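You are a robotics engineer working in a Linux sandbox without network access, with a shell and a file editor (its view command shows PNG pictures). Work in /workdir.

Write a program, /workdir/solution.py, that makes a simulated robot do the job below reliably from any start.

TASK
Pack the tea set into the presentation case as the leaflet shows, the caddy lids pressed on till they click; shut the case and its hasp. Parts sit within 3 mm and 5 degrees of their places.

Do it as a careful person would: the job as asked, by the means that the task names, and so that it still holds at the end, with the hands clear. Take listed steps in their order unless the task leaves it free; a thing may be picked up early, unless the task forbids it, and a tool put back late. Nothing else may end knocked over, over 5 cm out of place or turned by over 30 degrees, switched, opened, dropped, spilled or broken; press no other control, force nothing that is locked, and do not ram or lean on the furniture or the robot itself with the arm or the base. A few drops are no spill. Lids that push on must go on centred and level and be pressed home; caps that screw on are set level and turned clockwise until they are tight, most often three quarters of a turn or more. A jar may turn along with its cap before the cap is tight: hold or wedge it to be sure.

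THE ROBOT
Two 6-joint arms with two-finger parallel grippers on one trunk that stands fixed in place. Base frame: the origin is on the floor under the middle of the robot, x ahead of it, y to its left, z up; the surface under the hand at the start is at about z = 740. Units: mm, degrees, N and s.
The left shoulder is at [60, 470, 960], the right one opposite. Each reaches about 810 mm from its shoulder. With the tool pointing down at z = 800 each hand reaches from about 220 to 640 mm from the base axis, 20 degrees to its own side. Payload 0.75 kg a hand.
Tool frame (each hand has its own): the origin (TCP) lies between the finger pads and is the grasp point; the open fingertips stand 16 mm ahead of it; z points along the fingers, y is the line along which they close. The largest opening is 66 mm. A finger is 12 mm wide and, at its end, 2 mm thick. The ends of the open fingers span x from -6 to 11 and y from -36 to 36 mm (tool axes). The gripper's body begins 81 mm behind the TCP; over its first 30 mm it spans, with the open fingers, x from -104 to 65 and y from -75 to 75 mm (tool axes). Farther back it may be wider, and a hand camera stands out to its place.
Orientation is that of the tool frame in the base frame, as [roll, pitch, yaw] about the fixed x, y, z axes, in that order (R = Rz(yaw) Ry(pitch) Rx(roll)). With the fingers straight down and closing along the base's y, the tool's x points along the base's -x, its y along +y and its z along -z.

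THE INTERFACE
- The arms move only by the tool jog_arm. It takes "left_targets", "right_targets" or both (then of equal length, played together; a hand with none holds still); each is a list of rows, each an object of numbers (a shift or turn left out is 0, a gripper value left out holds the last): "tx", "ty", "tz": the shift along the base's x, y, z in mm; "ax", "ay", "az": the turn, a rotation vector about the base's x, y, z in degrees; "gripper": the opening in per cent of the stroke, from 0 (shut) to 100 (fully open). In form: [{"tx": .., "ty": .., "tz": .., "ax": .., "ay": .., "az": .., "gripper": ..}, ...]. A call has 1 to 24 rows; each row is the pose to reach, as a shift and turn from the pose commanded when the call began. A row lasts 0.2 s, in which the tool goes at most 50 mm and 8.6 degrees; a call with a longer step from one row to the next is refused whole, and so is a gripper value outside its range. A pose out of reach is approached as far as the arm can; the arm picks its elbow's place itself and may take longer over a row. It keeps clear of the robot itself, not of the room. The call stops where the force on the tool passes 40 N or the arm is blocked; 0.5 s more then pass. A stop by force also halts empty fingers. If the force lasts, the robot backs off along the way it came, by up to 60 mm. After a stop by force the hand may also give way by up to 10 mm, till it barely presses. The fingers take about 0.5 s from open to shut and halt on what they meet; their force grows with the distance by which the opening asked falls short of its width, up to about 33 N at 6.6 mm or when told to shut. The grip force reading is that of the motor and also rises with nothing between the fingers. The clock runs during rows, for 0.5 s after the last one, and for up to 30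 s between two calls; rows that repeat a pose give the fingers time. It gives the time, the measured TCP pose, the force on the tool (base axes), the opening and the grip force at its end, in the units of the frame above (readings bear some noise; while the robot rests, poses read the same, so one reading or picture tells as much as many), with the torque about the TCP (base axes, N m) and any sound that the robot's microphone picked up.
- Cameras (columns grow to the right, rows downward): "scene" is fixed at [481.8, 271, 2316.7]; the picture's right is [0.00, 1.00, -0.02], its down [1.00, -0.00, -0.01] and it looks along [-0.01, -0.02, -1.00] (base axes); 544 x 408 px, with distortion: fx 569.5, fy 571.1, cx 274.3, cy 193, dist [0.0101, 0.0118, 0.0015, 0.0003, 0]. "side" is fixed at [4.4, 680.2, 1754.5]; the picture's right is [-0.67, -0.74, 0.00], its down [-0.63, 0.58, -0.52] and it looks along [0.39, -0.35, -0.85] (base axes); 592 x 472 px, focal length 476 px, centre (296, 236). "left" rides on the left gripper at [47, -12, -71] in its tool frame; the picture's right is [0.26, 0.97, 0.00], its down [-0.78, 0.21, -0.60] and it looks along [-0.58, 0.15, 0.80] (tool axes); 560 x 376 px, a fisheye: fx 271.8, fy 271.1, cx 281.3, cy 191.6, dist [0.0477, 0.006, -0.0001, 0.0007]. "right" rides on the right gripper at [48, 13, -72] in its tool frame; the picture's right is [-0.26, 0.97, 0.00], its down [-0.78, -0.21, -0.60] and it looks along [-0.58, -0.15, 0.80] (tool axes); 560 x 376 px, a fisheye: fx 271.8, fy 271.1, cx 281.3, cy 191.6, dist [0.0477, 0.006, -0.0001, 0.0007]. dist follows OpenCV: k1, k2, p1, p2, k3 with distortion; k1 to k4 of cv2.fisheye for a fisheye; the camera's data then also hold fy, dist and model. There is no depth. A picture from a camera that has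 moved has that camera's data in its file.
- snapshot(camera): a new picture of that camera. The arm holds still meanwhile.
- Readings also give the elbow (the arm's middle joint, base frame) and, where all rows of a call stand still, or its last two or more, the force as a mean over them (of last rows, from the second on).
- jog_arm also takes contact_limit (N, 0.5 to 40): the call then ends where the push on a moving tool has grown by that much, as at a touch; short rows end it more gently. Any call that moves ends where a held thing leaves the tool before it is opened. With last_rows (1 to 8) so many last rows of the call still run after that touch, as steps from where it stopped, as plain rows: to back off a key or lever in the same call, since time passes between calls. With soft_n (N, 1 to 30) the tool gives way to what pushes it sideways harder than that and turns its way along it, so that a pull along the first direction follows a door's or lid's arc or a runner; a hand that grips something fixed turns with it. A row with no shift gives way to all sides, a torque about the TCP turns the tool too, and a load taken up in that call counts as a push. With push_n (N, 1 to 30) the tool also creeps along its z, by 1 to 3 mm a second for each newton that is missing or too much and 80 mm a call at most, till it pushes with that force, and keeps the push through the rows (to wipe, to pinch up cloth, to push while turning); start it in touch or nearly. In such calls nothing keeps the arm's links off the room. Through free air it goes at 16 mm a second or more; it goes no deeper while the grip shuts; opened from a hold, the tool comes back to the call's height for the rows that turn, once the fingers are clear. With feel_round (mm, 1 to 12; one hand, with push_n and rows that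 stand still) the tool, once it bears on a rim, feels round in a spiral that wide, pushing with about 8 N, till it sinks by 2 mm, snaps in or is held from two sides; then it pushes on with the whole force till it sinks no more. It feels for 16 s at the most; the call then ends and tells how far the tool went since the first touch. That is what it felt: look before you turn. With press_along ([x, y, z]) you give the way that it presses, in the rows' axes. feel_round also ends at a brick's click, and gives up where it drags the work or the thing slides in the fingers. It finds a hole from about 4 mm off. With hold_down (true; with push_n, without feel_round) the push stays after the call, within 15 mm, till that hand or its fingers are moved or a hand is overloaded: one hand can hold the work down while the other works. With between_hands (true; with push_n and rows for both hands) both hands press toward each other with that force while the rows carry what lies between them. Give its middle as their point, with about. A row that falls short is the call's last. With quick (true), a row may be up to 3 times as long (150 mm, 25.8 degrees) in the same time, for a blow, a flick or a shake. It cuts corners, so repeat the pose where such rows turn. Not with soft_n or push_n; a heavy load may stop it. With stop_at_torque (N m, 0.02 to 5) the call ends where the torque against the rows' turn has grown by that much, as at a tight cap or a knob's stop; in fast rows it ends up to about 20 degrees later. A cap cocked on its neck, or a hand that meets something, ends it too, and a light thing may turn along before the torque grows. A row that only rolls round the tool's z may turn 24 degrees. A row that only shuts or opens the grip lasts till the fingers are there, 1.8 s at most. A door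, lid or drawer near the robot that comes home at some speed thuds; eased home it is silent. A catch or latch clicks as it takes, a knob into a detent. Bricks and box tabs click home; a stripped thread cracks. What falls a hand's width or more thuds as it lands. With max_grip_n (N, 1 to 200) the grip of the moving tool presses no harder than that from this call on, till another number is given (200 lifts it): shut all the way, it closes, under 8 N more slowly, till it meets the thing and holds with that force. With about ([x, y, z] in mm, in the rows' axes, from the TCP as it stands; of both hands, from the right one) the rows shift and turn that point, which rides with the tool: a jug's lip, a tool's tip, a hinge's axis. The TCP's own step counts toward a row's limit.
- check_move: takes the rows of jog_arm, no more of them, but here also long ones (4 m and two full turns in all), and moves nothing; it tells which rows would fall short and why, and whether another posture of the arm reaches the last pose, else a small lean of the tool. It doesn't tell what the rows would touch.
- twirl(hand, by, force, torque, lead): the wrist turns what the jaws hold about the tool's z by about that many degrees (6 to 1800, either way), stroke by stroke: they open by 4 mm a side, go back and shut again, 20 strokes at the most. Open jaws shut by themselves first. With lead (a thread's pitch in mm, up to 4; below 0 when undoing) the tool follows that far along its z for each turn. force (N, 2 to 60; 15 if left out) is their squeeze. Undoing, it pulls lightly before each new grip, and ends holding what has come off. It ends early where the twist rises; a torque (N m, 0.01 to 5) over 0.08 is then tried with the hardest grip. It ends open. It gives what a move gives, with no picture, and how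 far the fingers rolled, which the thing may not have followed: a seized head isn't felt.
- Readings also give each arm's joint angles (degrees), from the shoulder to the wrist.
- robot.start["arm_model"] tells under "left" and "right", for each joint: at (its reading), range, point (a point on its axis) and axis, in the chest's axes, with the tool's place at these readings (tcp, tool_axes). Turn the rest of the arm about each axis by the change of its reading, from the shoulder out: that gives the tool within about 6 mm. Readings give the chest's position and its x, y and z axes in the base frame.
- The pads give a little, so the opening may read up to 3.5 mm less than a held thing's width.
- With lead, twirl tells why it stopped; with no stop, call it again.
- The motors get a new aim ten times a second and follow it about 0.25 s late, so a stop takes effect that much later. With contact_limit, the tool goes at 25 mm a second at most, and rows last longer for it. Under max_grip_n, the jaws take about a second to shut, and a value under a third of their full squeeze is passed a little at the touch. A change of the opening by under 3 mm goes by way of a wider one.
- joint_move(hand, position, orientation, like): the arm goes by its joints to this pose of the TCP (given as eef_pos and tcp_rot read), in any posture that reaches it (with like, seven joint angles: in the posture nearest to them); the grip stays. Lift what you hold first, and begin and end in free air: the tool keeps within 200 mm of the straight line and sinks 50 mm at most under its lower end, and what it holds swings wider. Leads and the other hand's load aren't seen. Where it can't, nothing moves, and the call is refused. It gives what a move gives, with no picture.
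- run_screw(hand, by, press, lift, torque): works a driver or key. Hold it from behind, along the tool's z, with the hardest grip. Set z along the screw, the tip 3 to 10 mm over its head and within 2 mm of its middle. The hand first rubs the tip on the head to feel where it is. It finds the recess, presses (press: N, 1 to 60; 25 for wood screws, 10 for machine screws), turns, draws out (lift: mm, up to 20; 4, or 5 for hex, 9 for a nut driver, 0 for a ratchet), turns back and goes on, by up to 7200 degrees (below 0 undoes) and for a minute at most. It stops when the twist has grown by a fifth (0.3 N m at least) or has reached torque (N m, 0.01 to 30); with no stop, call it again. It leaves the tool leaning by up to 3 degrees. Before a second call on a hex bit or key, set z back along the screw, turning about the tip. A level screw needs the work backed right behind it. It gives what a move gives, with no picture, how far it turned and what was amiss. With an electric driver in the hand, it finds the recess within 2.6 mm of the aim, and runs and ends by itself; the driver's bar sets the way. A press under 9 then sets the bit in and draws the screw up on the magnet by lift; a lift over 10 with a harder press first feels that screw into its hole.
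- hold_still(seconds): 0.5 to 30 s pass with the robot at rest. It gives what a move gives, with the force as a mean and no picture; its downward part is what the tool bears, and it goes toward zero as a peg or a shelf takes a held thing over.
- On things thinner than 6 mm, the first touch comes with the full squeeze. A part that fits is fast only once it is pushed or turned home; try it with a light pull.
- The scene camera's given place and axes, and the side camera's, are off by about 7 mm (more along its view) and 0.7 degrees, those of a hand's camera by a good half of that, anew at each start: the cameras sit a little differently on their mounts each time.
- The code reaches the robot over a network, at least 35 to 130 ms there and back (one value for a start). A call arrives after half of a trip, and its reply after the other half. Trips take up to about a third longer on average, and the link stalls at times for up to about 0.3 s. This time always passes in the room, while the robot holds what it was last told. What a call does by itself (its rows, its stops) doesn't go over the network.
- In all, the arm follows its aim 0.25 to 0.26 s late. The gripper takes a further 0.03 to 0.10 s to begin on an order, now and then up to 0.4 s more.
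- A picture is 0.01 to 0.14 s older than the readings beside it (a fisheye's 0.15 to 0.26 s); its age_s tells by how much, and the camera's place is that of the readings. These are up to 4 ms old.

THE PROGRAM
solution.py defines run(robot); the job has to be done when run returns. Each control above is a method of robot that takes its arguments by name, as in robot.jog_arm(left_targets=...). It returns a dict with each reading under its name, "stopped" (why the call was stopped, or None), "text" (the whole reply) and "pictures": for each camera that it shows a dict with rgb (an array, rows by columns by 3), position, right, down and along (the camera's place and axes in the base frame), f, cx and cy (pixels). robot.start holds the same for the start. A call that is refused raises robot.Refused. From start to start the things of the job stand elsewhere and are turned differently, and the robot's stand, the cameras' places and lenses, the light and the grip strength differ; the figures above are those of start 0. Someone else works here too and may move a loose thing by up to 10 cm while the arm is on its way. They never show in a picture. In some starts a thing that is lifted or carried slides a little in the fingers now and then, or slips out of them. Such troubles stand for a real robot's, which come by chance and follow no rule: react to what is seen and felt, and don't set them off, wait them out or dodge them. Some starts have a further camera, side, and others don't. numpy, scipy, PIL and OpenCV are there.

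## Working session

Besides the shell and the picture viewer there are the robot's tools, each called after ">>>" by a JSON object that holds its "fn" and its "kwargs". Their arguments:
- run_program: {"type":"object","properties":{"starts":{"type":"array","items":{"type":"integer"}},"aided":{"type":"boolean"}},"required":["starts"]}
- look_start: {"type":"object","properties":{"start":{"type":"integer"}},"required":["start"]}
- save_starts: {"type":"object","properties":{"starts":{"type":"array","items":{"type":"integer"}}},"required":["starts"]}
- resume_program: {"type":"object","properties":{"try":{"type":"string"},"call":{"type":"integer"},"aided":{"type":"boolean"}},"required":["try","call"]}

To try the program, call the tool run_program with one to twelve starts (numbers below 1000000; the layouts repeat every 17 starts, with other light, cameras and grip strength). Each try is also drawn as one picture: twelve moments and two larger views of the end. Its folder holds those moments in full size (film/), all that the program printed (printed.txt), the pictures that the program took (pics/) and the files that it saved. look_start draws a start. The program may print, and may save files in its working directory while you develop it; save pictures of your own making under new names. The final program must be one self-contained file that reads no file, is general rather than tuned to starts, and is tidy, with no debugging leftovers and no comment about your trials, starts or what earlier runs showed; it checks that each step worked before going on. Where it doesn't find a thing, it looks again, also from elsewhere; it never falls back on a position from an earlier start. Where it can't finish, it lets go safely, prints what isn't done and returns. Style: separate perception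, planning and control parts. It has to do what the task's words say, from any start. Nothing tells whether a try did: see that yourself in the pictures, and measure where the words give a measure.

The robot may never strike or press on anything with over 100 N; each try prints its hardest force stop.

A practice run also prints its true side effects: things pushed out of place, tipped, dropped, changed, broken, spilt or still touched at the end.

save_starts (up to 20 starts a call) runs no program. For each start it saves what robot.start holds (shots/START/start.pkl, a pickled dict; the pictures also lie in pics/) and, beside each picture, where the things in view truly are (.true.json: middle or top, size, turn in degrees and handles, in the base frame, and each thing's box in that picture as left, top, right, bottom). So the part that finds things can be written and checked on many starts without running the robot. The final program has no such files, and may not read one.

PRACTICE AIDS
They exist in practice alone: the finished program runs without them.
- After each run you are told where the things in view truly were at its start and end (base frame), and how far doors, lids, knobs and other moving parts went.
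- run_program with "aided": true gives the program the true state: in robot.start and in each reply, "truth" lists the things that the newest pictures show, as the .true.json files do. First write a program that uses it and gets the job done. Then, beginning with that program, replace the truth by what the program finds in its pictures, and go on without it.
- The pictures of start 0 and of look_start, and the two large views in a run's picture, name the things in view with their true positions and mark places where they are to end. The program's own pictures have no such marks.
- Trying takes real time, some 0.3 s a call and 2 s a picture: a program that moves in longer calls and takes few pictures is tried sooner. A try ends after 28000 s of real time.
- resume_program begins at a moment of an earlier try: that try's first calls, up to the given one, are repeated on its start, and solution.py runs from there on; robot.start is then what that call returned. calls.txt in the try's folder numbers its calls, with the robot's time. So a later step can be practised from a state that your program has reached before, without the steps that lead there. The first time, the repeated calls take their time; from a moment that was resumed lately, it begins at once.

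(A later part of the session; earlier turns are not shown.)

```bash
cd /workdir && cat src/p_job.py src/n_rig.py
```

```text
# ======================================================================
# The job
# ======================================================================

MISHAPS = (Trouble, ValueError, IndexError, cv2.error)


class Job:
    """Does the steps in their order, and recovers from what goes wrong in them."""

    def __init__(self, robot):
        self.rig = Rig(robot)
        self.world, self.handler = self.rig.world, Handler(self.rig)
        self.inspected = False

    def work(self):
        world, hauler, closer = self.world, Hauler(self.rig), Closer(self.rig)
        self.insist('finding the parts', lambda: world.parts, self.rig.take_stock)
        self.insist('turning the case toward the robot', lambda: any(part.place for part in world.parts) or hauler.is_done(), hauler.step, 16)
        for _ in range(3):
            for place in PLACES:
                self.insist('packing the ' + place.name, lambda: world.packed(place), lambda: self.fill(place), 12)
            self.insist('checking the parts', lambda: self.inspected or self.open_places(), self.inspect)
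            if self.inspected:
                break
        else:
            raise Trouble('parts keep leaving their places')
        self.insist('shutting the lid', lambda: not world.lid_angle, closer.lower_lid)
        self.insist('shutting the hasp', lambda: world.hasp_shut, closer.push_hasp)
        self.insist('clearing the hands', lambda: all(map(self.rig.is_parked, self.rig.arms)), self.rig.park_both)

    def open_places(self):
        return [place for place in PLACES if not self.world.packed(place)]

    def insist(self, what, is_done, step, tries=4):
        """Repeats a step till it is done, but not after the same mishap four times; after each it recovers first."""
        mishap, mishaps = None, []
        for _ in range(tries):
            try:
                if mishap:
                    self.recover(mishap)
                    mishap = None
                if is_done():
                    return
                checkpoint(self, what)  #DEV
                step()
            except MISHAPS as raised:
                mishap = raised
                mishaps.append(str(mishap))
                print('%s: %s' % (what, mishap))
                dev_trouble(mishap)  #DEV
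                if mishaps.count(str(mishap)) == 4:
                    break
        if mishap or not is_done():
            raise Trouble(what + ' has failed')

    def recover(self, mishap):
        """Frees the hands, and looks again at whatever may have moved."""
        rig, lost = self.rig, mishap.part if isinstance(mishap, Lost) else None
        self.world.parts = [part for part in self.world.parts if part is not lost]
        for arm in rig.arms:
            if arm.load is lost:
                arm.carry(None, None)
            if not rig.is_parked(arm):
                if not arm.load:
                    arm.set_gap(min(arm.gap + 8.0, FULL_GAP))
                if arm.pose[2, 3] < TABLE_Z + 130.0:
                    arm.follow([shifted(arm.pose, 40.0 * UP) if arm.load else backed_off(arm.pose, 50.0)], CREEP, free=False)
        if lost:
            return rig.take_stock()
        rig.get_bearings()
        for arm in rig.arms:
            if arm.load:
                self.handler.put(arm, LegPlanner(rig, arm.load).way_down(arm))

    def fill(self, place):
        """Carries a part one leg toward the place; what has fallen into the case comes first."""
        world = self.world
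        if not any(part.shape is place.shape and not part.place for part in world.parts):
            self.rig.take_stock()
        loose = [part for part in world.parts if not part.place]
        fallen = [part for part in loose if world.over_case(part.middle)]
        parts = [part for part in fallen or loose if part.shape is place.shape]
        if parts:
            part, leg = plan_leg(self.rig, parts, world.target_at(place))
        elif fallen:
            part, leg = fallen[0], LegPlanner(self.rig, fallen[0]).fetch()
            if not leg:
                raise Lost(part, 'cannot be taken out of the case')
        else:
            raise Trouble('the %s is not found' % place.shape.name)
        say(' leg', place.name, leg.arm.side, 'risk %.2f' % leg.risk, 'lean %.0f' % lean_of(part.T @ leg.grasp), 'tilt %.0f' % part.tilt, 'final' if leg.target.place else leg.target.T[:3, 3])  #DEV
        self.handler.carry(part, leg)

    def inspect(self):
        """Looks at each part that lies uppermost in the case, and closer at one that seems to be off its place."""
        rig, world = self.rig, self.world
        parts = [world.packed(place) for place in PLACES if not any(other.base is place for other in PLACES)]
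        tops = np.array([apply(part.T, UP * part.shape.height) for part in parts])
        views = rig.survey(tops)

        def sits(part, views):
            seen = see_packed(world, views, part, part.place)
            say('   inspected', part.place.name, 'merit %.2f' % seen.merit, len(views))  #DEV
            return seen.merit > SEEN and world.is_seated(seen, part.place, 2.0)

        for part, top in zip(parts, tops):
            if not sits(part, [view for view, _ in best_sights(world, views, top, 2)]) and not sits(part, rig.close_looks(top)):
                raise Lost(part, 'has left its place')
        self.handler.straighten(world.packed(PLACES[0]))
        self.inspected = True

    def give_up(self, reason):
        """Sets down what is held, clears the hands, and says what is not done."""
        for _ in range(3):
            try:
                self.recover(reason)
                self.rig.park_both()
                break
            except MISHAPS as raised:
                reason = raised
        left = ['the %s is not packed' % place.name for place in self.open_places()]
        left += ['the lid is not shut'] * bool(self.world.lid_angle) + ['the hasp is not shut'] * (not self.world.hasp_shut)
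        print('Not done: %s.' % '; '.join(left or ['the hands are not clear']))


def run(robot):
    job = Job(robot)
    try:
        job.work()
        print('The tea set is packed; the case and its hasp are shut.')
    except Trouble as trouble:
        print('Giving up: %s.' % trouble)
        job.give_up(trouble)


class Rig:
    """Both arms, with their cameras, in the world."""

    def __init__(self, robot):
        self.robot = robot
        self.calibration = Calibration(robot.start, {side: Linkage(robot.start, side) for side in SIDES})
        self.world = World(self.calibration)
        self.eyes = Eyes(robot, self.world)
        self.arms = [Arm(robot, side, self.calibration) for side in SIDES]
        self.vain_eyes = []  # where the cameras were in searches that have left a part missing

    def other(self, arm):
        return self.arms[arm is self.arms[0]]

    def parking_pose(self, arm):
        y = self.world.middle[1]
        azimuth = arm.linkage.azimuth(vec(330.0, max(y + 380.0, 430.0) if arm.side == 'left' else max(y - 480.0, -470.0), 0.0))
        return pose(arm.linkage.shoulder + 265.0 * bearing(azimuth), tool_axes(azimuth))

    def parked_hand(self, arm):
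        return block(*HAND_BOUNDS, self.parking_pose(arm))

    def solids_for(self, arm, but=()):
        """All that the arm has to keep clear of, the other hand as it is parked included."""
        return self.world.solids(but) + [self.parked_hand(self.other(arm))]

    def admits(self, arm, poses, room):
        """Which of the poses leave so much room to the arm with its hand open, and are like none that it has failed at."""
        good = arm_room(arm.linkage, poses, hand_balls(FULL_GAP), self.solids_for(arm)) > room
        for T in arm.shunned:
            good &= ~are_alike(poses, T)
        return good

    def is_parked(self, arm):
        return norm(arm.miss(self.parking_pose(arm))) < 30.0

    def park(self, arm):
        if not self.is_parked(arm):
            idle = block(*HAND_BOUNDS, self.other(arm).pose)
            self._go(arm, self.parking_pose(arm), self.world.solids([arm.load]) + [idle], None if arm.load else FULL_GAP)

    def park_both(self):
        for arm in self.arms:
            self.park(arm)

    def travel(self, arm, goal, gap=None):
        """Takes the hand and its load to a pose, after the other one has made way."""
        self.park(self.other(arm))
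        self._go(arm, goal, self.solids_for(arm, [arm.load]), gap)

    def _go(self, arm, goal, solids, gap):
        routes = (plan_route(arm.linkage, arm.pose, goal, arm.balls(gap or 0.0), solids, margin) for margin in (20.0, 12.0, 5.0))
        route = next(filter(None, routes), None)
        if not route or arm.follow(route, rest=2, gap=gap)['stopped'] or arm.settle(goal, 12.0, tries=1) > 15.0:
            arm.shunned.append(goal)
            raise Trouble('the %s arm %s' % (arm.side, 'was held up on its way' if route else 'finds no free way'))

    def take_hold(self, arm, grasp, width, force):
        """Shuts the fingers on the case or on something packed; the grasp is given in the case's frame."""
        world = self.world
        self.travel(arm, backed_off(world.case @ grasp, HOVER), width + OPEN_PLAY)
        self.check_case(arm)
        arm.follow([backed_off(world.case @ grasp, 20.0)], rest=2)
        self.check_case(arm)
        if not arm.reach_in(world.case @ grasp, 20.0):
            raise Trouble('the case cannot be reached as it was seen')
        arm.set_gap(0.0, max_grip_n=force)
        say('   grip', arm.miss(world.case @ grasp), 'gap', arm.gap)  #DEV
        if abs(arm.gap - width) > 6.0:
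            raise Trouble('the fingers have missed their hold')

    def check_case(self, arm):
        if 'case' in self.eyes.look(arm).astray:
            raise Trouble('the case is not where it was')

    def get_bearings(self):
        """Moves the hands aside and finds the case and the boards; gives the view from above."""
        if not self.world.board_names and not self.world.survey_from_above(self.eyes.overhead(self.robot.start['pictures']['scene'])):
            raise Trouble('the case or a board is not in sight')
        self.park_both()
        return self.eyes.find_landmarks()

    def take_stock(self):
        """Looks for the parts whose places are not known, and takes closer looks at whatever is in doubt."""
        world = self.world
        world.unknown = []
        views = self.survey(self.busy_points(self.get_bearings()))
        visited = []
        for rounds_left in (3, 2, 1, 0):
            found, doubtful = find_parts(world, views, world.middle[:2] + (-230, -600), world.middle[:2] + (330, 580))
            fresh = [spot for spot in doubtful if all(norm(spot - other) > 25.0 for other in visited)]
            unsure = [part for part in found if rounds_left and any(norm((part.middle - spot)[:2]) < 35.0 for spot in fresh)]
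            world.parts += [part for part in found if part not in unsure]
            say('  stock', [(p.shape.name, round(p.merit, 2), p.middle.round(), round(p.tilt)) for p in found if p.merit < 0.7 or len(found) < 4], 'unsure', len(unsure), 'spots', len(fresh), 'missing', [s.name for s in world.missing()])  #DEV
            world.unknown = [spot for spot in doubtful if world.missing()
                             and all(norm((part.middle - spot)[:2]) > 35.0 for part in world.parts)]
            if not world.missing() or not fresh or not rounds_left:
                break
            for spot in fresh[:len(world.missing()) + 1]:
                visited.append(spot)
                views += self.close_looks(spot)
        self.vain_eyes = self.vain_eyes + [view.eye for view in views] if world.missing() else []

    def close_looks(self, spot):
        """Up to two close views of a spot, from different sides."""
        options = []
        for arm in self.arms:
            poses = close_viewpoints(arm.linkage, spot + 10.0 * UP)
            eyes = (poses @ self.calibration.mount(arm.side))[:, :3, 3]
            good = self.admits(arm, poses, 14.0) & ~self.world.behind_case(eyes, spot[None], 10.0)[:, 0]
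            options += [(arm, T, unit(eye - spot)) for T, eye in zip(poses[good], eyes[good])]
        views = []
        while options and len(views) < 2:
            arm, T, sight = max(options, key=lambda option: option[2][2] - 0.1 * self.is_parked(option[0]))
            options = [option for option in options if angle_between(option[2], sight) > 28.0]
            self.travel(arm, T, FULL_GAP)
            views.append(self.eyes.look(arm))
        return views

    def outlooks(self, arm, points):
        """The poses from which the arm's camera can look down at the table, each with how well it shows each point."""
        poses = viewpoints(arm.linkage)
        poses = poses[self.admits(arm, poses, 25.0)]
        cameras = poses @ self.calibration.mount(arm.side)
        return poses, np.concatenate([sight_quality(self.world, self.eyes.blank[arm.side], cameras[i:i + 100], points)
                                      for i in range(0, len(poses), 100)])

    def acquaint(self, arm):
        """Takes the view that shows most of the landmarks, to learn the arm's errors."""
        world = self.world
        points = np.vstack([apply(T, world.landmark_outline(name, 900.0 * UP).point[::3] + UP)
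                            for name, T in world.landmarks().items()])
        poses, qualities = self.outlooks(arm, points)
        self.travel(arm, poses[np.sqrt(qualities).sum(1).argmax()], FULL_GAP)
        return self.eyes.look(arm)

    def survey(self, points, most=16):
        """Takes views till each point has been shown well twice; gives the views."""
        options = [(arm, T, quality) for arm in self.arms for T, quality in zip(*self.outlooks(arm, points))]
        qualities = np.array([option[2] for option in options])
        places = np.array([T[:3, 3] for _, T, _ in options])
        eyes = np.array([(T @ self.calibration.mount(arm.side))[:3, 3] for arm, T, _ in options])
        for eye in self.vain_eyes:
            qualities[np.linalg.norm(eyes - eye, axis=1) < 70.0] *= 0.5
        chosen, need, enough = [], np.full(len(points), 2.0), max(0.03 * len(points), 1.5)
        while len(chosen) < most:
            gains = np.minimum(qualities, need) @ np.minimum(need, 1.5)
            if gains.max() < enough:
                break
            best = gains.argmax()
            chosen.append(options[best][:2])
            need = np.maximum(need - qualities[best], 0.0)
            nearby = np.linalg.norm(places - places[best], axis=1) < 90.0
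            qualities[nearby] *= np.where(qualities[best] > 0.2, 0.2, 1.0)
        views = []
        for arm in sorted(self.arms, key=self.is_parked):
            poses = [T for owner, T in chosen if owner is arm]
            if not self.world.parts:
                views.append(self.acquaint(arm))
            while poses:
                nearest = np.argmin([norm((arm.linkage.solve(T)[0] - arm.angles) * vec(2, 2, 2, 1, 1, 0.5)) for T in poses])
                T = poses.pop(nearest)
                if self.admits(arm, T[None], 12.0)[0]:
                    self.travel(arm, T, FULL_GAP)
                    views.append(self.eyes.look(arm))
        for view in views:
            self.eyes.relocate(view)
        return views

    def busy_points(self, view):
        """Points of the work area in which an overhead view shows neither bare ground nor a known part."""
        chart, world = Chart(view, TABLE_Z + 15.0), self.world
        known = np.zeros_like(view.hidden)
        for hull in world.covers():
            paint_hull(known, view, hull)
        busy = ~among(chart.labels, (TABLE, BOARD)) & (sample(grown(known, 2), view.project(chart.points)) == 0)
        busy = cv2.dilate(cv2.morphologyEx(np.uint8(busy), cv2.MORPH_OPEN, np.ones((3, 3))), np.ones((5, 5)))
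        points = chart.points[::5, ::5][busy[::5, ::5] > 0]
        points = points[world.in_work_area(points) & ~world.over_case(points, 15.0)]
        in_case = apply(world.case, [(x, y, INSERT_TOP) for x in range(-140, 141, 35) for y in range(-80, 81, 40)])
        return np.vstack([points, in_case]) if world.parts else points
```

```bash
cd /workdir && cat src/a_base.py src/b_arm.py src/m_control.py
```

```text
import math
import time  #DEV

import cv2
import numpy as np
from scipy.optimize import linear_sum_assignment
from scipy.spatial.transform import Rotation

cv2.setNumThreads(1)

# ======================================================================
# Geometry: poses are 4x4 matrices in mm; angles are degrees
# ======================================================================

UP = np.array([0.0, 0.0, 1.0])


def vec(*values):
    return np.array(values, float)


def unit(v):
    return v / (np.linalg.norm(v, axis=-1, keepdims=True) + 1e-12)


def norm(v):
    return float(np.linalg.norm(v))


def wrap(angle):
    return (angle + 180.0) % 360.0 - 180.0


def heading(v):
    return math.degrees(math.atan2(v[1], v[0]))


def bearing(angle):
    return vec(math.cos(math.radians(angle)), math.sin(math.radians(angle)), 0.0)


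def angle_between(a, b):
    return math.degrees(math.atan2(norm(np.cross(a, b)), float(np.dot(a, b))))


def turn(rotvec):
    """Rotation matrix of a rotation vector in degrees."""
    return cv2.Rodrigues(np.radians(np.asarray(rotvec, float)))[0]


def turn_of(R):
    return Rotation.from_matrix(R).as_rotvec(degrees=True)


def turn_z(angle):
    return turn([0.0, 0.0, angle])


def turn_onto(a, b):
    """The least rotation that takes direction a to direction b."""
    axis = np.cross(a, b)
    if norm(axis) < 1e-9:
        return np.eye(3) if np.dot(a, b) > 0 else turn(180 * unit(np.cross(a, a[[1, 2, 0]] + [0.1, 0, 0])))
    return turn(unit(axis) * angle_between(a, b))


def pose(p=(0.0, 0.0, 0.0), R=None):
    T = np.eye(4)
    T[:3, 3] = p
    if R is not None:
        T[:3, :3] = R
    return T


def inverse(T):
    return pose(-T[:3, :3].T @ T[:3, 3], T[:3, :3].T)


def apply(T, points):
    return np.asarray(points, float) @ T[:3, :3].T + T[:3, 3]


def shifted(T, shift):
    return pose(T[:3, 3] + shift, T[:3, :3])


def turned_about(T, point, R):
    return pose(point + R @ (T[:3, 3] - point), R @ T[:3, :3])


def difference(goal, T):
    """Shift and rotation vector, in the base's axes, that take T to goal."""
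    return np.r_[goal[:3, 3] - T[:3, 3], turn_of(goal[:3, :3] @ T[:3, :3].T)]


def moved(T, step):
    return pose(T[:3, 3] + step[:3], turn(step[3:]) @ T[:3, :3])


def tool_axes(azimuth, lean=0.0, roll=0.0):
    """Tool pointing down, its fingers leaning toward the azimuth, then rolled about its own z."""
    return turn_z(azimuth) @ turn([0.0, -lean, 0.0]) @ np.diag([-1.0, 1.0, -1.0]) @ turn_z(roll)


# ======================================================================
# Cameras
# ======================================================================

class Lens:
    """Maps between pixels and directions in a camera's own axes."""

    def __init__(self, picture):
        self.f = vec(picture['f'], picture.get('fy', picture['f']))
        self.c = vec(picture['cx'], picture['cy']) - 0.5
        self.fisheye = picture.get('model') == 'fisheye'
        self.k = np.r_[picture.get('dist', np.zeros(5)), np.zeros(5)][:5]
        self.height, self.width = picture['rgb'].shape[:2]

    def _bend(self, theta):
        t = theta * theta
        k = self.k
        return 1 + t * (k[0] + t * (k[1] + t * (k[2] + t * k[3])))

    def _distort(self, x, y):
        k1, k2, p1, p2, k3 = self.k
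        r = np.minimum(x * x + y * y, 4.0)
        g = 1 + r * (k1 + r * (k2 + r * k3))
        return (x * g + 2 * p1 * x * y + p2 * (r + 2 * x * x),
                y * g + p1 * (r + 2 * y * y) + 2 * p2 * x * y)

    def project(self, P):
        x, y, z = P[..., 0], P[..., 1], P[..., 2]
        if self.fisheye:
            r = np.hypot(x, y) + 1e-9
            theta = np.arctan2(r, z)
            s = theta * self._bend(theta) / r
            u, v = x * s, y * s
        else:
            z = np.maximum(z, 1.0)
            u, v = self._distort(x / z, y / z)
        return np.stack([u, v], -1) * self.f + self.c

    def rays(self, pixels):
        q = (np.asarray(pixels, float) - self.c) / self.f
        u, v = q[..., 0], q[..., 1]
        if self.fisheye:
            r = np.hypot(u, v) + 1e-9
            theta = r
            for _ in range(12):
                theta = r / self._bend(theta)
            s = np.sin(theta) / r
            return np.stack([u * s, v * s, np.cos(theta)], -1)
        x, y = u, v
        for _ in range(8):
            a, b = self._distort(x, y)
            x, y = x + u - a, y + v - b
        return unit(np.stack([x, y, np.ones_like(x)], -1))


def camera_pose(picture):
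    axes = np.array([picture['right'], picture['down'], picture['along']], float).T
    return pose(picture['position'], Rotation.from_matrix(axes).as_matrix())


def read_pose(reading, side):
    R = Rotation.from_euler('xyz', reading[side + '_tcp_rot'], degrees=True).as_matrix()
    return pose(reading[side + '_eef_pos'], R)

# ======================================================================
# The arm's geometry
# ======================================================================

SIDES = ('left', 'right')
REAL_JOINTS = [0, 1, 3, 4, 5, 6]


def spin(axis, angles):
    """Rotation matrices about the y (1) or z (2) axis for an array of angles."""
    c, s = np.cos(np.radians(angles)), np.sin(np.radians(angles))
    R = np.zeros(np.shape(angles) + (3, 3))
    i, j = (axis + 1) % 3, (axis + 2) % 3
    R[..., axis, axis] = 1.0
    R[..., i, i], R[..., i, j], R[..., j, i], R[..., j, j] = c, -s, s, c
    return R


class Linkage:
    """Kinematics of one arm. Its angles are waist, shoulder, elbow, forearm roll, wrist pitch and tool roll."""
    errors = np.zeros(6)  # how far the joints truly stand beyond what their motors read

    def __init__(self, start, side):
        model = start['arm_model'][side]
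        point, at = np.array(model['point'], float), np.array(model['at'], float)
        self.side = side
        self.shoulder = point[1] + np.round(np.array(start['chest position'], float) / 5) * 5
        upper = point[3] - point[1]
        self.upper = norm(upper)
        self.bend = angle_between(upper, UP) * np.sign(upper[0]) - at[1]
        self.fore = norm(point[5] - point[3])
        self.hand = norm(np.array(model['tcp']) - point[5])
        mirror = np.sign(model['axis'][0][2])
        self.signs = vec(mirror, 1, 1, mirror, 1, mirror)
        self.limits = np.sort(np.array(model['range'], float)[REAL_JOINTS] * self.signs[:, None], 1)

    def angles(self, reading):
        return np.array(reading[self.side + '_joint angles'], float)[REAL_JOINTS] * self.signs

    def frames(self, a):
        """Elbow, wrist, the forearm's axes and the tool's pose."""
        waist = spin(2, a[..., 0])
        elbow = self.shoulder + (waist @ spin(1, a[..., 1] + self.bend))[..., 2] * self.upper
        fore = waist @ spin(1, a[..., 1] + a[..., 2]) @ spin(2, a[..., 3])
        wrist = elbow + fore[..., 2] * self.fore
        T = np.zeros(a.shape[:-1] + (4, 4))
        T[..., :3, :3] = fore @ spin(1, a[..., 4]) @ spin(2, a[..., 5])
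        T[..., :3, 3] = wrist + T[..., :3, 2] * self.hand
        T[..., 3, 3] = 1.0
        return elbow, wrist, fore, T

    def tool(self, a):
        return self.frames(a)[3]

    def balls(self, a):
        """For each row of angles, the middles of balls that enclose the elbow's housing and the forearm; and their radii."""
        elbow, wrist = self.frames(a)[:2]
        waist = spin(2, a[:, 0])
        knee = self.shoulder + (waist @ spin(1, a[:, 1]))[..., 2] * self.upper * math.cos(math.radians(self.bend))
        forearm = elbow[:, None] + vec(0.0, 0.15, 0.35, 0.52, 0.68, 0.85)[:, None] * (wrist - elbow)[:, None]
        housing, across = np.hstack([knee[:, None], forearm[:, :2]]), 28.0 * waist[:, None, :, 1]
        return np.hstack([housing - across, housing + across, forearm[:, 2:]]), np.repeat([26.0, 34.0, 45.0], [6, 2, 2])

    def loads(self, a):
        """How gravity loads each joint, in units of what it bears with its link level."""
        elbow, _, fore, T = self.frames(a)
        across = spin(2, a[..., 0])[..., 1]
        hand = np.cross(T[..., :3, 2], -UP)
        forearm = np.cross(fore[..., 2], -UP) + 0.4 * hand
        upper = np.cross(unit(elbow - self.shoulder), -UP) + 0.7 * forearm
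        moments = [0 * hand, upper * across, forearm * across, hand * fore[..., 2], hand * fore[..., 1], 0 * hand]
        return np.stack(moments, -1).sum(-2)

    def solve(self, T):
        """Angles for the poses, and how many millimetres of reach or degrees of travel each leaves to spare."""
        d = T[..., :3, 3] - T[..., :3, 2] * self.hand - self.shoulder
        out, span = np.hypot(d[..., 0], d[..., 1]), np.linalg.norm(d, axis=-1)
        u, f = self.upper, self.fore
        lift = np.degrees(np.arccos(np.clip((u * u + span ** 2 - f * f) / (2 * u * span), -1, 1)))
        fold = np.degrees(np.arccos(np.clip((span ** 2 - u * u - f * f) / (2 * u * f), -1, 1)))
        waist = np.degrees(np.arctan2(d[..., 1], d[..., 0]))
        shoulder = np.degrees(np.arctan2(out, d[..., 2])) - lift - self.bend
        elbow = fold + self.bend
        W = np.swapaxes(spin(2, waist) @ spin(1, shoulder + elbow), -1, -2) @ T[..., :3, :3]
        a = np.stack([waist, shoulder, elbow,
                      np.degrees(np.arctan2(W[..., 1, 2], W[..., 0, 2])),
                      np.degrees(np.arccos(np.clip(W[..., 2, 2], -1, 1))),
                      np.degrees(np.arctan2(W[..., 2, 1], -W[..., 2, 0]))], -1)
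        travel = np.minimum(a - self.errors - self.limits[:, 0], self.limits[:, 1] - a + self.errors) - 0.5
        spare = np.minimum.reduce([u + f - span, 1.5 * travel.min(-1), a[..., 4] - 6.0,
                                   110.0 - np.abs(a[..., 3])])
        return a, spare

    def azimuth(self, point):
        return heading(point - self.shoulder)

    def distance(self, point):
        return norm((point - self.shoulder)[:2])


# ======================================================================
# Control: moving a soft arm accurately
# ======================================================================

ROW_KEYS = ('tx', 'ty', 'tz', 'ax', 'ay', 'az')
CREEP = (10.0, 4.0)


class Drive:
    """A Kalman filter on how an arm trails its command: by gravity, by a dead band against its motion, and by a drift.

    The commanded pose itself is never read, so a shift of it and a turn about its own axes are estimated too.
    """
    OFFSET, SAG, BAND, DRIFT = (slice(i, i + 6) for i in range(0, 24, 6))
    NOISE, WANDER = vec(0.12, 0.1, 0.12, 0.14, 0.15, 0.2), vec(0.05, 0.14, 0.12, 0.1, 0.1, 0.08)

    def __init__(self, linkage, angles):
        self.linkage = linkage
        self.x = np.r_[np.zeros(6), 0, -0.8, -0.55, -0.4, -0.2, 0, 0.11, 0.68, 0.43, 0.09, 0.12, 0.18, np.zeros(6)]
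        self.P = np.diag(np.r_[np.zeros(6), 0, 0.12, 0.15, 0.6, 0.5, 0, 0.03, 0.08, 0.06, 0.04, 0.04, 0.05, self.WANDER] ** 2)
        self.command = None
        self.restart(angles)

    def restart(self, angles):
        """Guesses the command afresh from where the arm rests."""
        self.command = self.linkage.tool(angles + self.lag(angles, 0.0))
        self.P[self.OFFSET], self.P[:, self.OFFSET] = 0.0, 0.0
        self.P[self.OFFSET, self.OFFSET] = np.diag(vec(3.0, 3.0, 4.0, 0.8, 0.8, 0.4) ** 2)

    def terms(self, angles, lead):
        """The factors of the sags, the dead bands and the drifts in the joints' lags; lead is from -1 to 1."""
        loads = self.linkage.loads(angles)
        return loads, lead * (1 + vec(0, 0.8, 0.3, 0, 0, 0) * (np.abs(loads) - 1)), np.ones_like(loads)

    def lag(self, angles, lead):
        return sum(term * self.x[block] for term, block in zip(self.terms(angles, lead), (self.SAG, self.BAND, self.DRIFT)))

    def wander(self, travel):
        keep = 0.97 * math.exp(-travel / 40.0)
        self.x[self.DRIFT] *= keep
        self.P[self.DRIFT] *= keep
        self.P[:, self.DRIFT] *= keep
        self.P[self.DRIFT, self.DRIFT] += np.diag(self.WANDER ** 2 * (1 - keep ** 2))

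    def _offset(self, step):
        return pose(self.command[:3, 3] + step[:3], self.command[:3, :3] @ turn(step[3:]))

    def learn(self, angles, lead, slid):
        """Takes in where the joints that slid came to rest."""
        aims = self.linkage.solve(np.array([self._offset(step) for step in np.vstack([np.zeros(6), 0.01 * np.eye(6)])]))[0]
        H = np.hstack([(aims[0] - aims[1:]).T / 0.01] + [np.diag(term) for term in self.terms(angles, lead)])[slid]
        surprise = (aims[0] - angles - self.lag(angles, lead))[slid]
        S = H @ self.P @ H.T + np.diag(self.NOISE[slid] ** 2)
        S *= max(1.0, surprise @ np.linalg.solve(S, surprise) / 20.0)
        gain = self.P @ H.T @ np.linalg.inv(S)
        self.x += gain @ surprise
        self.P -= gain @ H @ self.P
        self.command = self._offset(self.x[self.OFFSET])
        self.x[self.OFFSET] = 0.0


class Arm:
    """Takes a tool to true poses."""

    def __init__(self, robot, side, calibration):
        self.robot, self.side, self.calibration = robot, side, calibration
        self.linkage = calibration.linkages[side]
        self.load, self.hold, self.clicked = None, None, False
        self.shunned = []  # poses to which it has failed to get
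        self.take(robot.start)
        self.drive = Drive(self.linkage, self.angles)

    def take(self, reading):
        self.angles = self.linkage.solve(read_pose(reading, self.side))[0]
        self.gap = reading[self.side + '_finger_gap']
        self.force = np.array(reading[self.side + '_force'], float)  #DEV
        self.calibration.travel(self.side, self.angles)
        self.carry(self.load, self.hold)

    def carry(self, part, hold):
        """From now on the part, if any, rides with the tool, at the pose hold in its frame."""
        self.load, self.hold = part, hold
        if part:
            part.T = self.pose @ hold

    def balls(self, gap=0.0):
        """The hand, with the fingers at least so wide, and its load, as balls in the tool's frame."""
        balls = hand_balls(max(self.gap, gap))
        if self.load:
            points = apply(self.hold, np.vstack(self.load.shape.hulls))
            balls = np.vstack([balls, np.c_[points, np.zeros(len(points))]])
        return balls

    @property
    def pose(self):
        return self.calibration.tool(self.side, self.angles)

    def send(self, commands, **options):
        """Plays commanded poses; gap sets the fingers' opening (mm) from the first row on."""
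        gap = options.pop('gap', None)
        extra = {} if gap is None else {'gripper': float(np.clip(100.0 * gap / FULL_GAP, 0.0, 100.0))}
        commands = [T for a, b in zip([self.drive.command] + commands, commands) for T in between(a, b, 48.0, 8.3)]
        for first in range(0, len(commands), 24):
            chunk, begin = commands[first:first + 24], self.angles
            rows = [dict(zip(ROW_KEYS, difference(T, self.drive.command).tolist()), **extra) for T in chunk]
            try:
                reply = self.robot.jog_arm(**{self.side + '_targets': rows}, **options)
            except self.robot.Refused as refusal:
                raise Trouble('a move was refused: %s' % refusal)
            self.take(reply)
            self.clicked |= any(sound in (reply.get('heard') or '') for sound in ('snap', 'click'))
            self.drive.command = chunk[-1]
            self.drive.wander(norm(self.angles - begin))
            if reply['stopped']:
                self.drive.restart(self.angles)
                break
        if self.load and gap is None and self.gap < self.load.shape.width - 7.0:
            raise Lost(self.load, 'has slipped out of the fingers')
        return reply

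    def follow(self, path, pace=(36.0, 7.0), free=True, rest=1, **options):
        """Moves through true poses. Only a free move, which touches nothing, tells how the joints trail."""
        path = [T for a, b in zip([self.pose] + list(path), path) for T in between(a, b, *pace)]
        goals = self.calibration.angles_for(self.side, np.array(path))[0]
        begin, leads = self.angles, [np.zeros(6)]
        for step in np.diff(np.vstack([begin, goals]), axis=0):
            leads.append(np.clip(leads[-1] + 14.0 * step, -1.0, 1.0))
        aims = np.clip(goals + self.drive.lag(goals, np.array(leads[1:])), *(self.linkage.limits + [0.2, -0.2]).T)
        commands = list(self.linkage.tool(aims))
        reply = self.send(commands + commands[-1:] * rest, **options)
        slid = (np.abs(leads[-1]) > 0.95) & (np.abs(self.angles - begin) > 0.06)
        if free and not reply['stopped'] and slid.any():
            self.drive.learn(self.angles, leads[-1], slid)
        return reply

    def miss(self, T, point=(0.0, 0.0, 0.0)):
        """How far a point of the tool is from where it is with the tool at T."""
        return apply(self.pose, point) - apply(T, point)

    def height_over(self, seat):
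        """How far the load's foot is above where it is with the tool at the seat."""
        return self.miss(seat, self.hold[:3, 3])[2]

    def settle(self, T, tolerance, point=(0.0, 0.0, 0.0), tries=4):
        """Corrects the pose till the point is within the tolerance, or twice that in height."""
        for _ in range(tries):
            if norm(self.miss(T, point) * vec(1, 1, 0.5)) < tolerance:
                break
            self.follow([T], rest=2)
        return norm(self.miss(T, point) * vec(1, 1, 0.5))

    def reach_in(self, goal, clear):
        """Lines up so far clear of a pose and creeps to it along the tool's axis; tells whether it got there."""
        self.settle(backed_off(goal, clear), 1.5)
        self.follow([goal], CREEP, rest=2)
        say('   reached', self.miss(goal))  #DEV
        arrived = norm(self.miss(goal)) < 7.0 and self.settle(goal, 1.6, tries=2) < 3.5
        self.relax()
        return arrived

    def relax(self):
        """Takes the strain off the joints, so that the tool neither presses nor creeps on."""
        self.follow([self.pose], free=False)

    def descend(self, seat, height, enough):
        """Lowers the load toward a height over its seat, and once more if that is not enough."""
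        aim = height
        for _ in range(2):
            self.follow([shifted(seat, UP * aim)], (4.0, 4.0) if self.height_over(seat) < aim + 14.0 else CREEP, free=False, rest=2)
            say('   lowered', self.miss(seat, self.hold[:3, 3]), 'aim %.1f' % aim)  #DEV
            if self.height_over(seat) < enough:
                break
            aim -= min(self.height_over(seat) - height, 3.5)

    def back_off(self, distance=HOVER):
        self.follow([backed_off(self.pose, min(20.0, distance)), backed_off(self.pose, distance)], (20.0, 6.0), rest=2)

    def set_gap(self, gap, **options):
        return self.send([self.drive.command], gap=gap, **options)
```

```bash
cd /workdir && cat src/g_calibration.py src/h_eyes.py src/i_world.py
```

```text
# ======================================================================
# Perception: a Kalman filter on the arms' errors, the cameras' mounts and the fixed landmarks
# ======================================================================

def small_poses(steps):
    """Poses of an array of shifts and rotation vectors."""
    T = np.zeros(steps.shape[:-1] + (4, 4))
    T[..., :3, :3] = Rotation.from_rotvec(steps[..., 3:].reshape(-1, 3), degrees=True).as_matrix().reshape(
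        steps.shape[:-1] + (3, 3))
    T[..., :3, 3] = steps[..., :3]
    T[..., 3, 3] = 1.0
    return T


def table_poses(places):
    """Poses on the table of an array of x, y and yaw."""
    zero = np.zeros(places.shape[:-1] + (1,))
    return small_poses(np.concatenate([places[..., :2], zero + TABLE_Z, zero, zero, places[..., 2:]], -1))


class Calibration:
    """Knows where the tools and cameras truly are, and the poses of the case and the boards."""

    JOINT_ERROR = [2.0, 2.0, 2.0, 3.0, 3.0, 3.0]
    SLACK = vec(0.15, 0.15, 0.15, 0.2, 0.2, 0.2)
    SLACK_TRAVEL = 25.0

    def __init__(self, start, linkages):
        self.linkages = linkages
        self.blocks, self.x, self.P = {}, np.zeros(0), np.zeros((0, 0))
        self.base, self.last_angles = {}, {}
        for side in SIDES:
            self.base[side] = inverse(read_pose(start, side)) @ camera_pose(start['pictures'][side])
            self.last_angles[side] = linkages[side].angles(start)
            self._add((side, 'joints'), self.JOINT_ERROR)
            self._add((side, 'sag'), [0.5, 0.5, 0.5, 0.5])
            self._add((side, 'stand'), [1.0, 1.0, 3.0, 0.1, 0.1, 0.1])
            self._add((side, 'slack'), self.SLACK)
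            self._add((side, 'mount'), [3.5, 3.5, 3.5, 0.3, 0.3, 0.3])
        self.base['scene'] = camera_pose(start['pictures']['scene'])
        self._add(('scene', 'mount'), [6.0, 6.0, 12.0, 0.6, 0.6, 0.6])

    def _add(self, name, sigmas):
        n, m = len(self.x), len(sigmas)
        self.blocks[name] = slice(n, n + m)
        self.x = np.r_[self.x, np.zeros(m)]
        self.P = np.pad(self.P, (0, m))
        self.P[n:, n:] = np.diag(np.square(sigmas))

    def _part(self, name, x=None):
        return (self.x if x is None else x)[..., self.blocks[name]]

    def loosen(self, name, sigmas):
        block = self.blocks[name]
        self.P[block, block] += np.diag(np.square(sigmas))

    def set_landmark(self, name, T, sigmas=(25.0, 25.0, 5.0)):
        if name not in self.blocks:
            self._add(name, sigmas)
        block = self.blocks[name]
        self.x[block] = T[0, 3], T[1, 3], heading(T[:3, 0])
        self.P[block], self.P[:, block] = 0.0, 0.0
        self.loosen(name, sigmas)

    def landmark(self, name, x=None):
        return table_poses(self._part(name, x))

    def joint_errors(self, side, angles, x=None):
        errors = self._part((side, 'joints'), x) + self._part((side, 'slack'), x) + 0 * angles
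        errors[..., 1:5] += self._part((side, 'sag'), x) * self.linkages[side].loads(angles)[..., 1:5]
        return errors

    def stand(self, side, x=None):
        shoulder = pose(self.linkages[side].shoulder)
        return shoulder @ small_poses(self._part((side, 'stand'), x)) @ inverse(shoulder)

    def tool(self, side, angles, x=None):
        """The tool's true pose at the angles that the motors read."""
        return self.stand(side, x) @ self.linkages[side].tool(angles + self.joint_errors(side, angles, x))

    def angles_for(self, side, T):
        """The angles that the motors have to read for the tool to be at T, and the reach to spare."""
        true, spare = self.linkages[side].solve(inverse(self.stand(side)) @ T)
        return true - self.joint_errors(side, true - self._part((side, 'joints'))), spare

    def mount(self, name, x=None):
        return self.base[name] @ small_poses(self._part((name, 'mount'), x))

    def seat_camera(self, side, position):
        self.x[self.blocks[side, 'mount']][:3] = apply(inverse(self.base[side]), position)

    def state(self):
        return self.x.copy(), self.P.copy()

    def restore(self, state):
        self.x, self.P = (array.copy() for array in state)

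    def forget_slack(self, side, keep):
        block = self.blocks[side, 'slack']
        self.x[block] *= keep
        self.P[block] *= keep
        self.P[:, block] *= keep
        self.loosen((side, 'slack'), self.SLACK * math.sqrt(1 - keep ** 2))

    def travel(self, side, angles):
        """The part of a joint's error that the model leaves out is forgotten as the arm moves."""
        self.forget_slack(side, 0.9 * math.exp(-norm(angles - self.last_angles[side]) / self.SLACK_TRAVEL))
        self.last_angles[side] = angles
        self.linkages[side].errors = self.joint_errors(side, angles)

    def _twists(self, place):
        """How a pose, given as a function of the state, shifts at the origin and turns with each state entry."""
        step = 1e-3
        T = place(np.vstack([self.x, self.x + step * np.eye(len(self.x))]))
        D = (T[1:] - T[0]) @ inverse(T[0]) / step
        return np.c_[D[:, :3, 3], D[:, 2, 1], D[:, 0, 2], D[:, 1, 0]].T

    def doubt(self, view, camera, place, points):
        """The largest standard deviation, in pixels, of where the points show."""
        twists = self._twists(place) - self._twists(camera)
        shifts = twists[:3].T[:, None] + np.cross(twists[3:].T[:, None], points)
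        J = (view.project(points + 1e-3 * shifts) - view.project(points)) / 1e-3
        return math.sqrt(np.einsum('ipc,ij,jpc->p', J, self.P, J, optimize=True).max())

    def explain_turn(self, camera, rotvec):
        """The likeliest state in which the camera is turned by so much."""
        J = self._twists(camera)[3:]
        return self.x + self.P @ J.T @ np.linalg.solve(J @ self.P @ J.T, np.radians(rotvec))

    def observe(self, view, camera, shapes, reaches, guess=None):
        """Updates the state from the edges in a view; gives how many of each shape's edges agree, and show.

        camera and each shape's place are functions of the state; shapes are (outline, place, hidden pixels).
        """
        prior, precision = self.x.copy(), np.linalg.inv(self.P)
        if guess is not None:
            self.x = guess
        camera_twists = self._twists(camera)
        twists = [self._twists(place) - camera_twists for _, place, _ in shapes]
        view.place(camera(self.x))
        for reach in reaches:
            width = max(0.45, 0.22 * reach)
            found = []
            for outline, place, hidden in shapes:
                T = place(self.x)
                edges = outline(apply(inverse(T), view.eye))
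                found.append((edges.point, view.match(edges.placed(T), reach, hidden)))
            for _ in range(3):
                information, pull, counts = precision.copy(), precision @ (prior - self.x), []
                for (_, place, _), (points, matches), twist in zip(shapes, found, twists):
                    A, b, agreeing = matches.normal_equations(view, apply(place(self.x), points), np.zeros(3), width)
                    information += twist.T @ A @ twist
                    pull += twist.T @ b
                    counts.append((agreeing, matches.visible.sum()))
                self.x = self.x + np.linalg.solve(information, pull)
                view.place(camera(self.x))
        self.P = np.linalg.inv(information)
        self.P = (self.P + self.P.T) / 2
        return counts

# ======================================================================
# Perception: taking pictures, and keeping the calibration up to date with each
# ======================================================================

def cube_grid(reach, step):
    axis = np.arange(-reach, reach + 1e-6, step)
    return np.stack(np.meshgrid(axis, axis, axis), -1).reshape(-1, 3)


def paint(mask, view, polygon, steps=6):
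    corners = np.concatenate([np.linspace(a, b, steps, endpoint=False)
                              for a, b in zip(polygon, np.roll(polygon, -1, 0))])
    cv2.fillPoly(mask, [np.round(np.clip(view.project(corners), -2000, 2000)).astype(np.int32)], 1)


def paint_hull(mask, view, points):
    pixels = view.project(points[apply(view.to_camera, points)[:, 2] > 5.0])
    if len(pixels) > 2:
        cv2.fillConvexPoly(mask, cv2.convexHull(np.round(np.clip(pixels, -2000, 2000)).astype(np.int32)), 1)


def grown(mask, pixels):
    return cv2.dilate(mask, np.ones((2 * pixels + 1,) * 2, np.uint8))


def finger_mask(view, tool, gap):
    mask = np.zeros_like(view.hidden)
    for sign in (1, -1):
        paint(mask, view, apply(tool, on_finger(FINGER_SILHOUETTE, sign, gap)))
    return grown(mask, 3)


def camera_seat(view, gap):
    """Where a hand's camera sits in the tool's frame, from a view of the fingers that is placed in that frame."""
    shifts = cube_grid(15.0, 1.5)
    edges = finger_outline(gap)[::2]
    brightness = view.image @ np.float32(BRIGHTER)
    pixels, normals = view.project(edges.point + shifts[:, None]), view.trace(edges)[1]
    outer, inner = sample(brightness, pixels + 4 * normals), sample(brightness, pixels - 4 * normals)
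    merit = np.mean(np.clip(np.log((outer + 10) / (inner + 10)), -0.5, 0.7) - np.clip(inner - 60, 0, 40) / 60, 1)
    fits = []
    for _ in range(4):
        shift = shifts[merit.argmax()]
        merit[np.linalg.norm(shifts - shift, axis=1) < 4] = -np.inf
        fits.append(refine(lambda eye: finger_outline(gap), [(view, view.hidden)], pose(shift),
                           spread(4, 4, 4, 0.05, 0.05, 0.05), (6, 4, 3, 2), pose()))
    return view.eye - max(fits, key=lambda fit: fit.agreeing).T[:3, 3]


def rough_turns(view, world):
    """The turns of the camera, about its own axes, that best lay the landmarks on their materials."""
    probes = []
    for name, T in world.landmarks().items():
        edges = world.landmark_outline(name, apply(inverse(T), view.eye))
        sides = [(-10.0, BOARD, True), (10.0, TABLE, True)]
        if name == 'case':
            edges, sides = edges[edges.change[:, 2] > 0.5], [(-8.0, LINING, True), (14.0, LINING, False)]
        probes += [(p, label, there) for offset, label, there in sides
                   for p in apply(T, edges.point + offset * edges.outward)]
    points, labels, there = map(np.array, zip(*probes))
    turns = cube_grid(10.0, 2.0)
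    pixels = view.lens.project(apply(view.to_camera, points) @ Rotation.from_rotvec(turns, degrees=True).as_matrix())
    seen = sample(np.where(view.hidden > 0, DARK, view.labels).astype(np.uint8), pixels, DARK, cv2.INTER_NEAREST)
    votes = np.sum(np.where((seen == labels) == there, 1.0, -1.0) * among(seen, (TABLE, BOARD, LINING, NAVY)), 1)
    for _ in range(4):
        best = turns[votes.argmax()]
        votes[np.linalg.norm(turns - best, axis=1) < 3.0] = -np.inf
        yield best

# ======================================================================
# Perception: what stands where
# ======================================================================

class Solid:
    """An obstacle: a distance function in the frame T, and points that enclose it."""

    def __init__(self, T, distance, points):
        self.to_own, self.distance = inverse(T), distance
        points = apply(T, points)
        self.low, self.high = points.min(0), points.max(0)


def block(low, high, T=np.eye(4)):
    low, high = vec(*low), vec(*high)
    return Solid(T, lambda points: box_distance(points, low, high), box_points(low, high))


def leaning_board(corners):
    """The leaflet as an obstacle: it stands on the near side of its outline and leans back."""
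    along = np.roll(corners, -1, 0) - corners
    normals = unit(np.cross(along, UP))
    normals *= np.sign(np.sum(normals * (corners - corners.mean(0)), 1))[:, None]
    normals[:, 2] = 0.3 * np.maximum(-normals[:, 0], 0.0)
    offsets = np.sum(normals * corners, 1) + 10.0
    return Solid(pose(), lambda points: np.max(points @ normals.T - offsets, -1),
                 np.vstack([corners - 20.0, corners + vec(20, 20, 320)]))


class World:
    """The case, the boards, the leaflet and the parts, as far as they have been seen."""

    def __init__(self, calibration):
        self.calibration = calibration
        self.board_names, self.leaflet, self.parts, self.unknown = [], None, [], []
        self.lid_angle, self.lid_touched, self.hasp_shut = LID_OPEN, False, False

    @property
    def case(self):
        return self.calibration.landmark('case')

    @property
    def lid(self):
        return self.case @ lid_pose(self.lid_angle)

    @property
    def boards(self):
        return [self.calibration.landmark(name) for name in self.board_names]

    @property
    def middle(self):
        """The point between the boards, by which the table and what surrounds it are placed."""
        return np.mean([T[:3, 3] for T in self.boards], 0)

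    def landmarks(self):
        return {name: self.calibration.landmark(name) for name in ['case'] + self.board_names}

    def behind_case(self, eye, points, margin=0.0):
        """Whether the lid, or for points beside it the case's lower half, stands in the line of sight."""
        return crosses_box(self.lid, LID_BOX, eye, points, margin) | (
            crosses_box(self.case, CASE_BOX, eye, points, margin) & ~self.over_case(points, 1.0))

    def landmark_outline(self, name, eye):
        """The edges of a landmark, in its own frame, that the case leaves in sight."""
        if name == 'case' and not self.lid_angle:
            return shut_case_outline(eye)
        edges = (case_outline if name == 'case' else board_outline)(eye)
        T = self.calibration.landmark(name)
        return edges[~self.behind_case(apply(T, eye), apply(T, edges.point), 2.5)]

    def survey_from_above(self, view):
        """Finds the case, the boards and the leaflet afresh in an overhead view."""
        lid_angles = [0.0, 45.0, 60.0, 75.0, 88.0, LID_OPEN] if self.lid_touched else [LID_OPEN]
        seen, boards = spot_case(view, lid_angles, self.case if self.parts else None), spot_boards(view)
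        if not seen or len(boards) < 2:
            return False
        case, self.lid_angle = seen
        before, self.board_names = self.landmarks() if self.board_names else {}, ['left board', 'right board']
        for name, T in zip(['case'] + self.board_names, [case] + boards):
            self.calibration.set_landmark(name, T)
        self.follow(before)
        self.update_leaflet(view)
        return True

    def update_leaflet(self, view):
        """Takes the leaflet's outline from an overhead view, unless that shows less of it than an earlier one."""
        def area(corners):
            return 0.0 if corners is None else cv2.contourArea(np.float32(corners[:, :2]))

        corners = spot_leaflet(view)
        if area(corners) > 0.9 * area(self.leaflet):
            self.leaflet = corners

    def in_work_area(self, points):
        offset = points - self.middle
        inside = (offset[..., 0] > -TABLE_NEAR - 3) & (offset[..., 0] < 400) & (offset[..., 1] > -595) & (offset[..., 1] < 575)
        if self.leaflet is not None:
            inside &= leaning_board(self.leaflet).distance(points) > 0
        return inside

    def over_case(self, points, margin=0.0):
        return np.all(np.abs(apply(inverse(self.case), points)[..., :2]) < CASE_HALF + margin, -1)

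    def ground(self, points):
        """The height of what lies under the points: the table, a board or the case's insert."""
        height = np.full(np.shape(points)[:-1], TABLE_Z)
        for T in self.boards:
            height[np.all(np.abs(apply(inverse(T), points)[..., :2]) < BOARD_HALF, -1)] += BOARD_THICK
        return np.where(self.over_case(points), TABLE_Z + INSERT_TOP, height)

    def dropped(self, shape, T):
        """The pose at which the shape, lowered straight, meets the ground."""
        points = apply(T, shape.body)
        return shifted(T, UP * np.max(self.ground(points) - points[:, 2]))

    def follow(self, before):
        """Parts go along with the landmark that bears them; before has the landmarks' earlier poses."""
        for name, T in before.items():
            change, half = self.calibration.landmark(name) @ inverse(T), CASE_HALF if name == 'case' else BOARD_HALF
            for part in self.parts:
                if np.all(np.abs(apply(inverse(T), part.middle)[:2]) < half):
                    part.T = change @ part.T

    def packed(self, place):
        return next((part for part in self.parts if part.place is place), None)

    def beneath(self, place):
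        """The packed parts on which the one at this place stands."""
        return [self.packed(place.base)] + self.beneath(place.base) if place and place.base else []

    def target_at(self, place):
        """The target at a place; where the part stands on another, it goes halfway toward that one's middle."""
        T = self.case @ place.T
        if place.base:
            off = apply(self.packed(place.base).T, UP * place.base.shape.height) - T[:3, 3]
            T = shifted(T, off * vec(1, 1, 0) * (1.0 if place.shape in CADDY_LIDS else 0.5))
        return Target(T, place)

    def skew(self, part):
        """The angle by which a part that is not round is turned from the case's long side."""
        return 0.0 if part.shape.round else wrap(2 * (heading(part.T[:3, 0]) - heading(self.case[:3, 0]))) / 2

    def is_seated(self, part, place, leeway=0.0):
        """Whether the part is seen to sit at the place, both in the case and on the part that bears it."""
        goal, shape = self.case @ place.T, part.shape
        aside = norm((part.middle - goal[:3, 3])[:2])
        astride = max([0.0] + [norm((part.middle - base.middle)[:2]) for base in self.beneath(place)])
        raised = apply(part.T, shape.body[shape.body[:, 2] == 0.0])[:, 2].max() - goal[2, 3]
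        turned = abs(self.skew(part))
        say('   judged', part.middle - apply(goal, shape.middle), 'tilt %.1f turned %.1f aside %.1f raised %.1f astride %.1f' % (part.tilt, turned, aside, raised, astride))  #DEV
        return max(aside - (2.0 if place.base else 3.6), astride - 3.2, raised - 5.0, part.tilt - 5.0, turned - 3.5) < leeway

    def missing(self):
        """The shape of each part of the set that has not been found."""
        return [shape for shape, count in TEA_SET.items()
                for _ in range(count - sum(part.shape is shape for part in self.parts))]

    def case_hulls(self):
        return [apply(self.case, box_points(*CASE_BOX, 6)), apply(self.lid, box_points(*LID_BOX, 6))]

    def covers(self):
        """Convex things that may hide the landmarks."""
        return [hull for part in self.parts for hull in part.hulls()]

    def case_solids(self, T=None):
        """The case's lower half and its lid, as it stands or at the pose T."""
        T = self.case if T is None else T
        return [Solid(T, case_distance, box_points(*CASE_BOX)),
                Solid(T @ lid_pose(self.lid_angle), lid_distance, np.vstack([box_points(*LID_BOX), box_points(*HASP_BOX)]))]

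    def part_solids(self, but=()):
        return [Solid(part.T, part.shape.distance, np.vstack(part.shape.hulls)) for part in self.parts if part not in but] + [
            block(spot - vec(28, 28, 7), spot + vec(28, 28, 52)) for spot in self.unknown]

    def grounds(self, case=None):
        """What parts stand on: the table, the boards and the case's lower half."""
        return [block((self.middle[0] - TABLE_NEAR - 15, -1500, 0), (1500, 1500, TABLE_Z)), self.case_solids(case)[0]] + [
            Solid(T, board_distance, box_points(vec(*-BOARD_HALF, 0), vec(*BOARD_HALF, BOARD_THICK))) for T in self.boards]

    def furniture(self):
        """The robot's stand, the wall shelf and the linen at the table's right end, and the leaflet."""
        x, y = self.middle[:2]
        solids = [block((-300, -700, 0), (176, 700, 872)), block((x - 325, -1500, 1257), (1500, y - 649, 2000)),
                  block((x - 200, -1500, 0), (1500, y - 600, TABLE_Z + 35))]
        return solids + ([] if self.leaflet is None else [leaning_board(self.leaflet)])

    def obstacles(self, but=()):
        return self.furniture() + self.case_solids()[1:] + self.part_solids(but)

    def solids(self, but=()):
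        return self.grounds() + self.obstacles(but)

    def hidden_at(self, view, point, but=()):
        """The pixels in which something may hide a part at the point."""
        mask = np.zeros_like(view.hidden)
        case, lid = self.case_hulls()
        if not self.over_case(point, 10.0):
            ahead = point + np.linspace(0, 1, 40)[:, None] * (view.eye - point)
            for solid, hull in zip(self.case_solids(), (case, lid)):
                if solid.distance(apply(solid.to_own, ahead)).min() < 30.0 and self.behind(view, point, solid):
                    paint_hull(mask, view, hull)
        sight = unit(point - view.eye)
        for part in self.parts:
            offset = part.middle - point
            if part not in but and offset @ sight < -5.0 and norm(np.cross(offset, sight)) < 100.0:
                for hull in part.hulls():
                    paint_hull(mask, view, hull)
        return grown(mask, 2) | view.hidden

    @staticmethod
    def behind(view, point, solid):
        """Whether the way from the point to the camera leads toward the solid."""
        here, nearer = solid.distance(apply(solid.to_own, [point, point + 20.0 * unit(view.eye - point)]))
        return nearer < here + 3.0
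```

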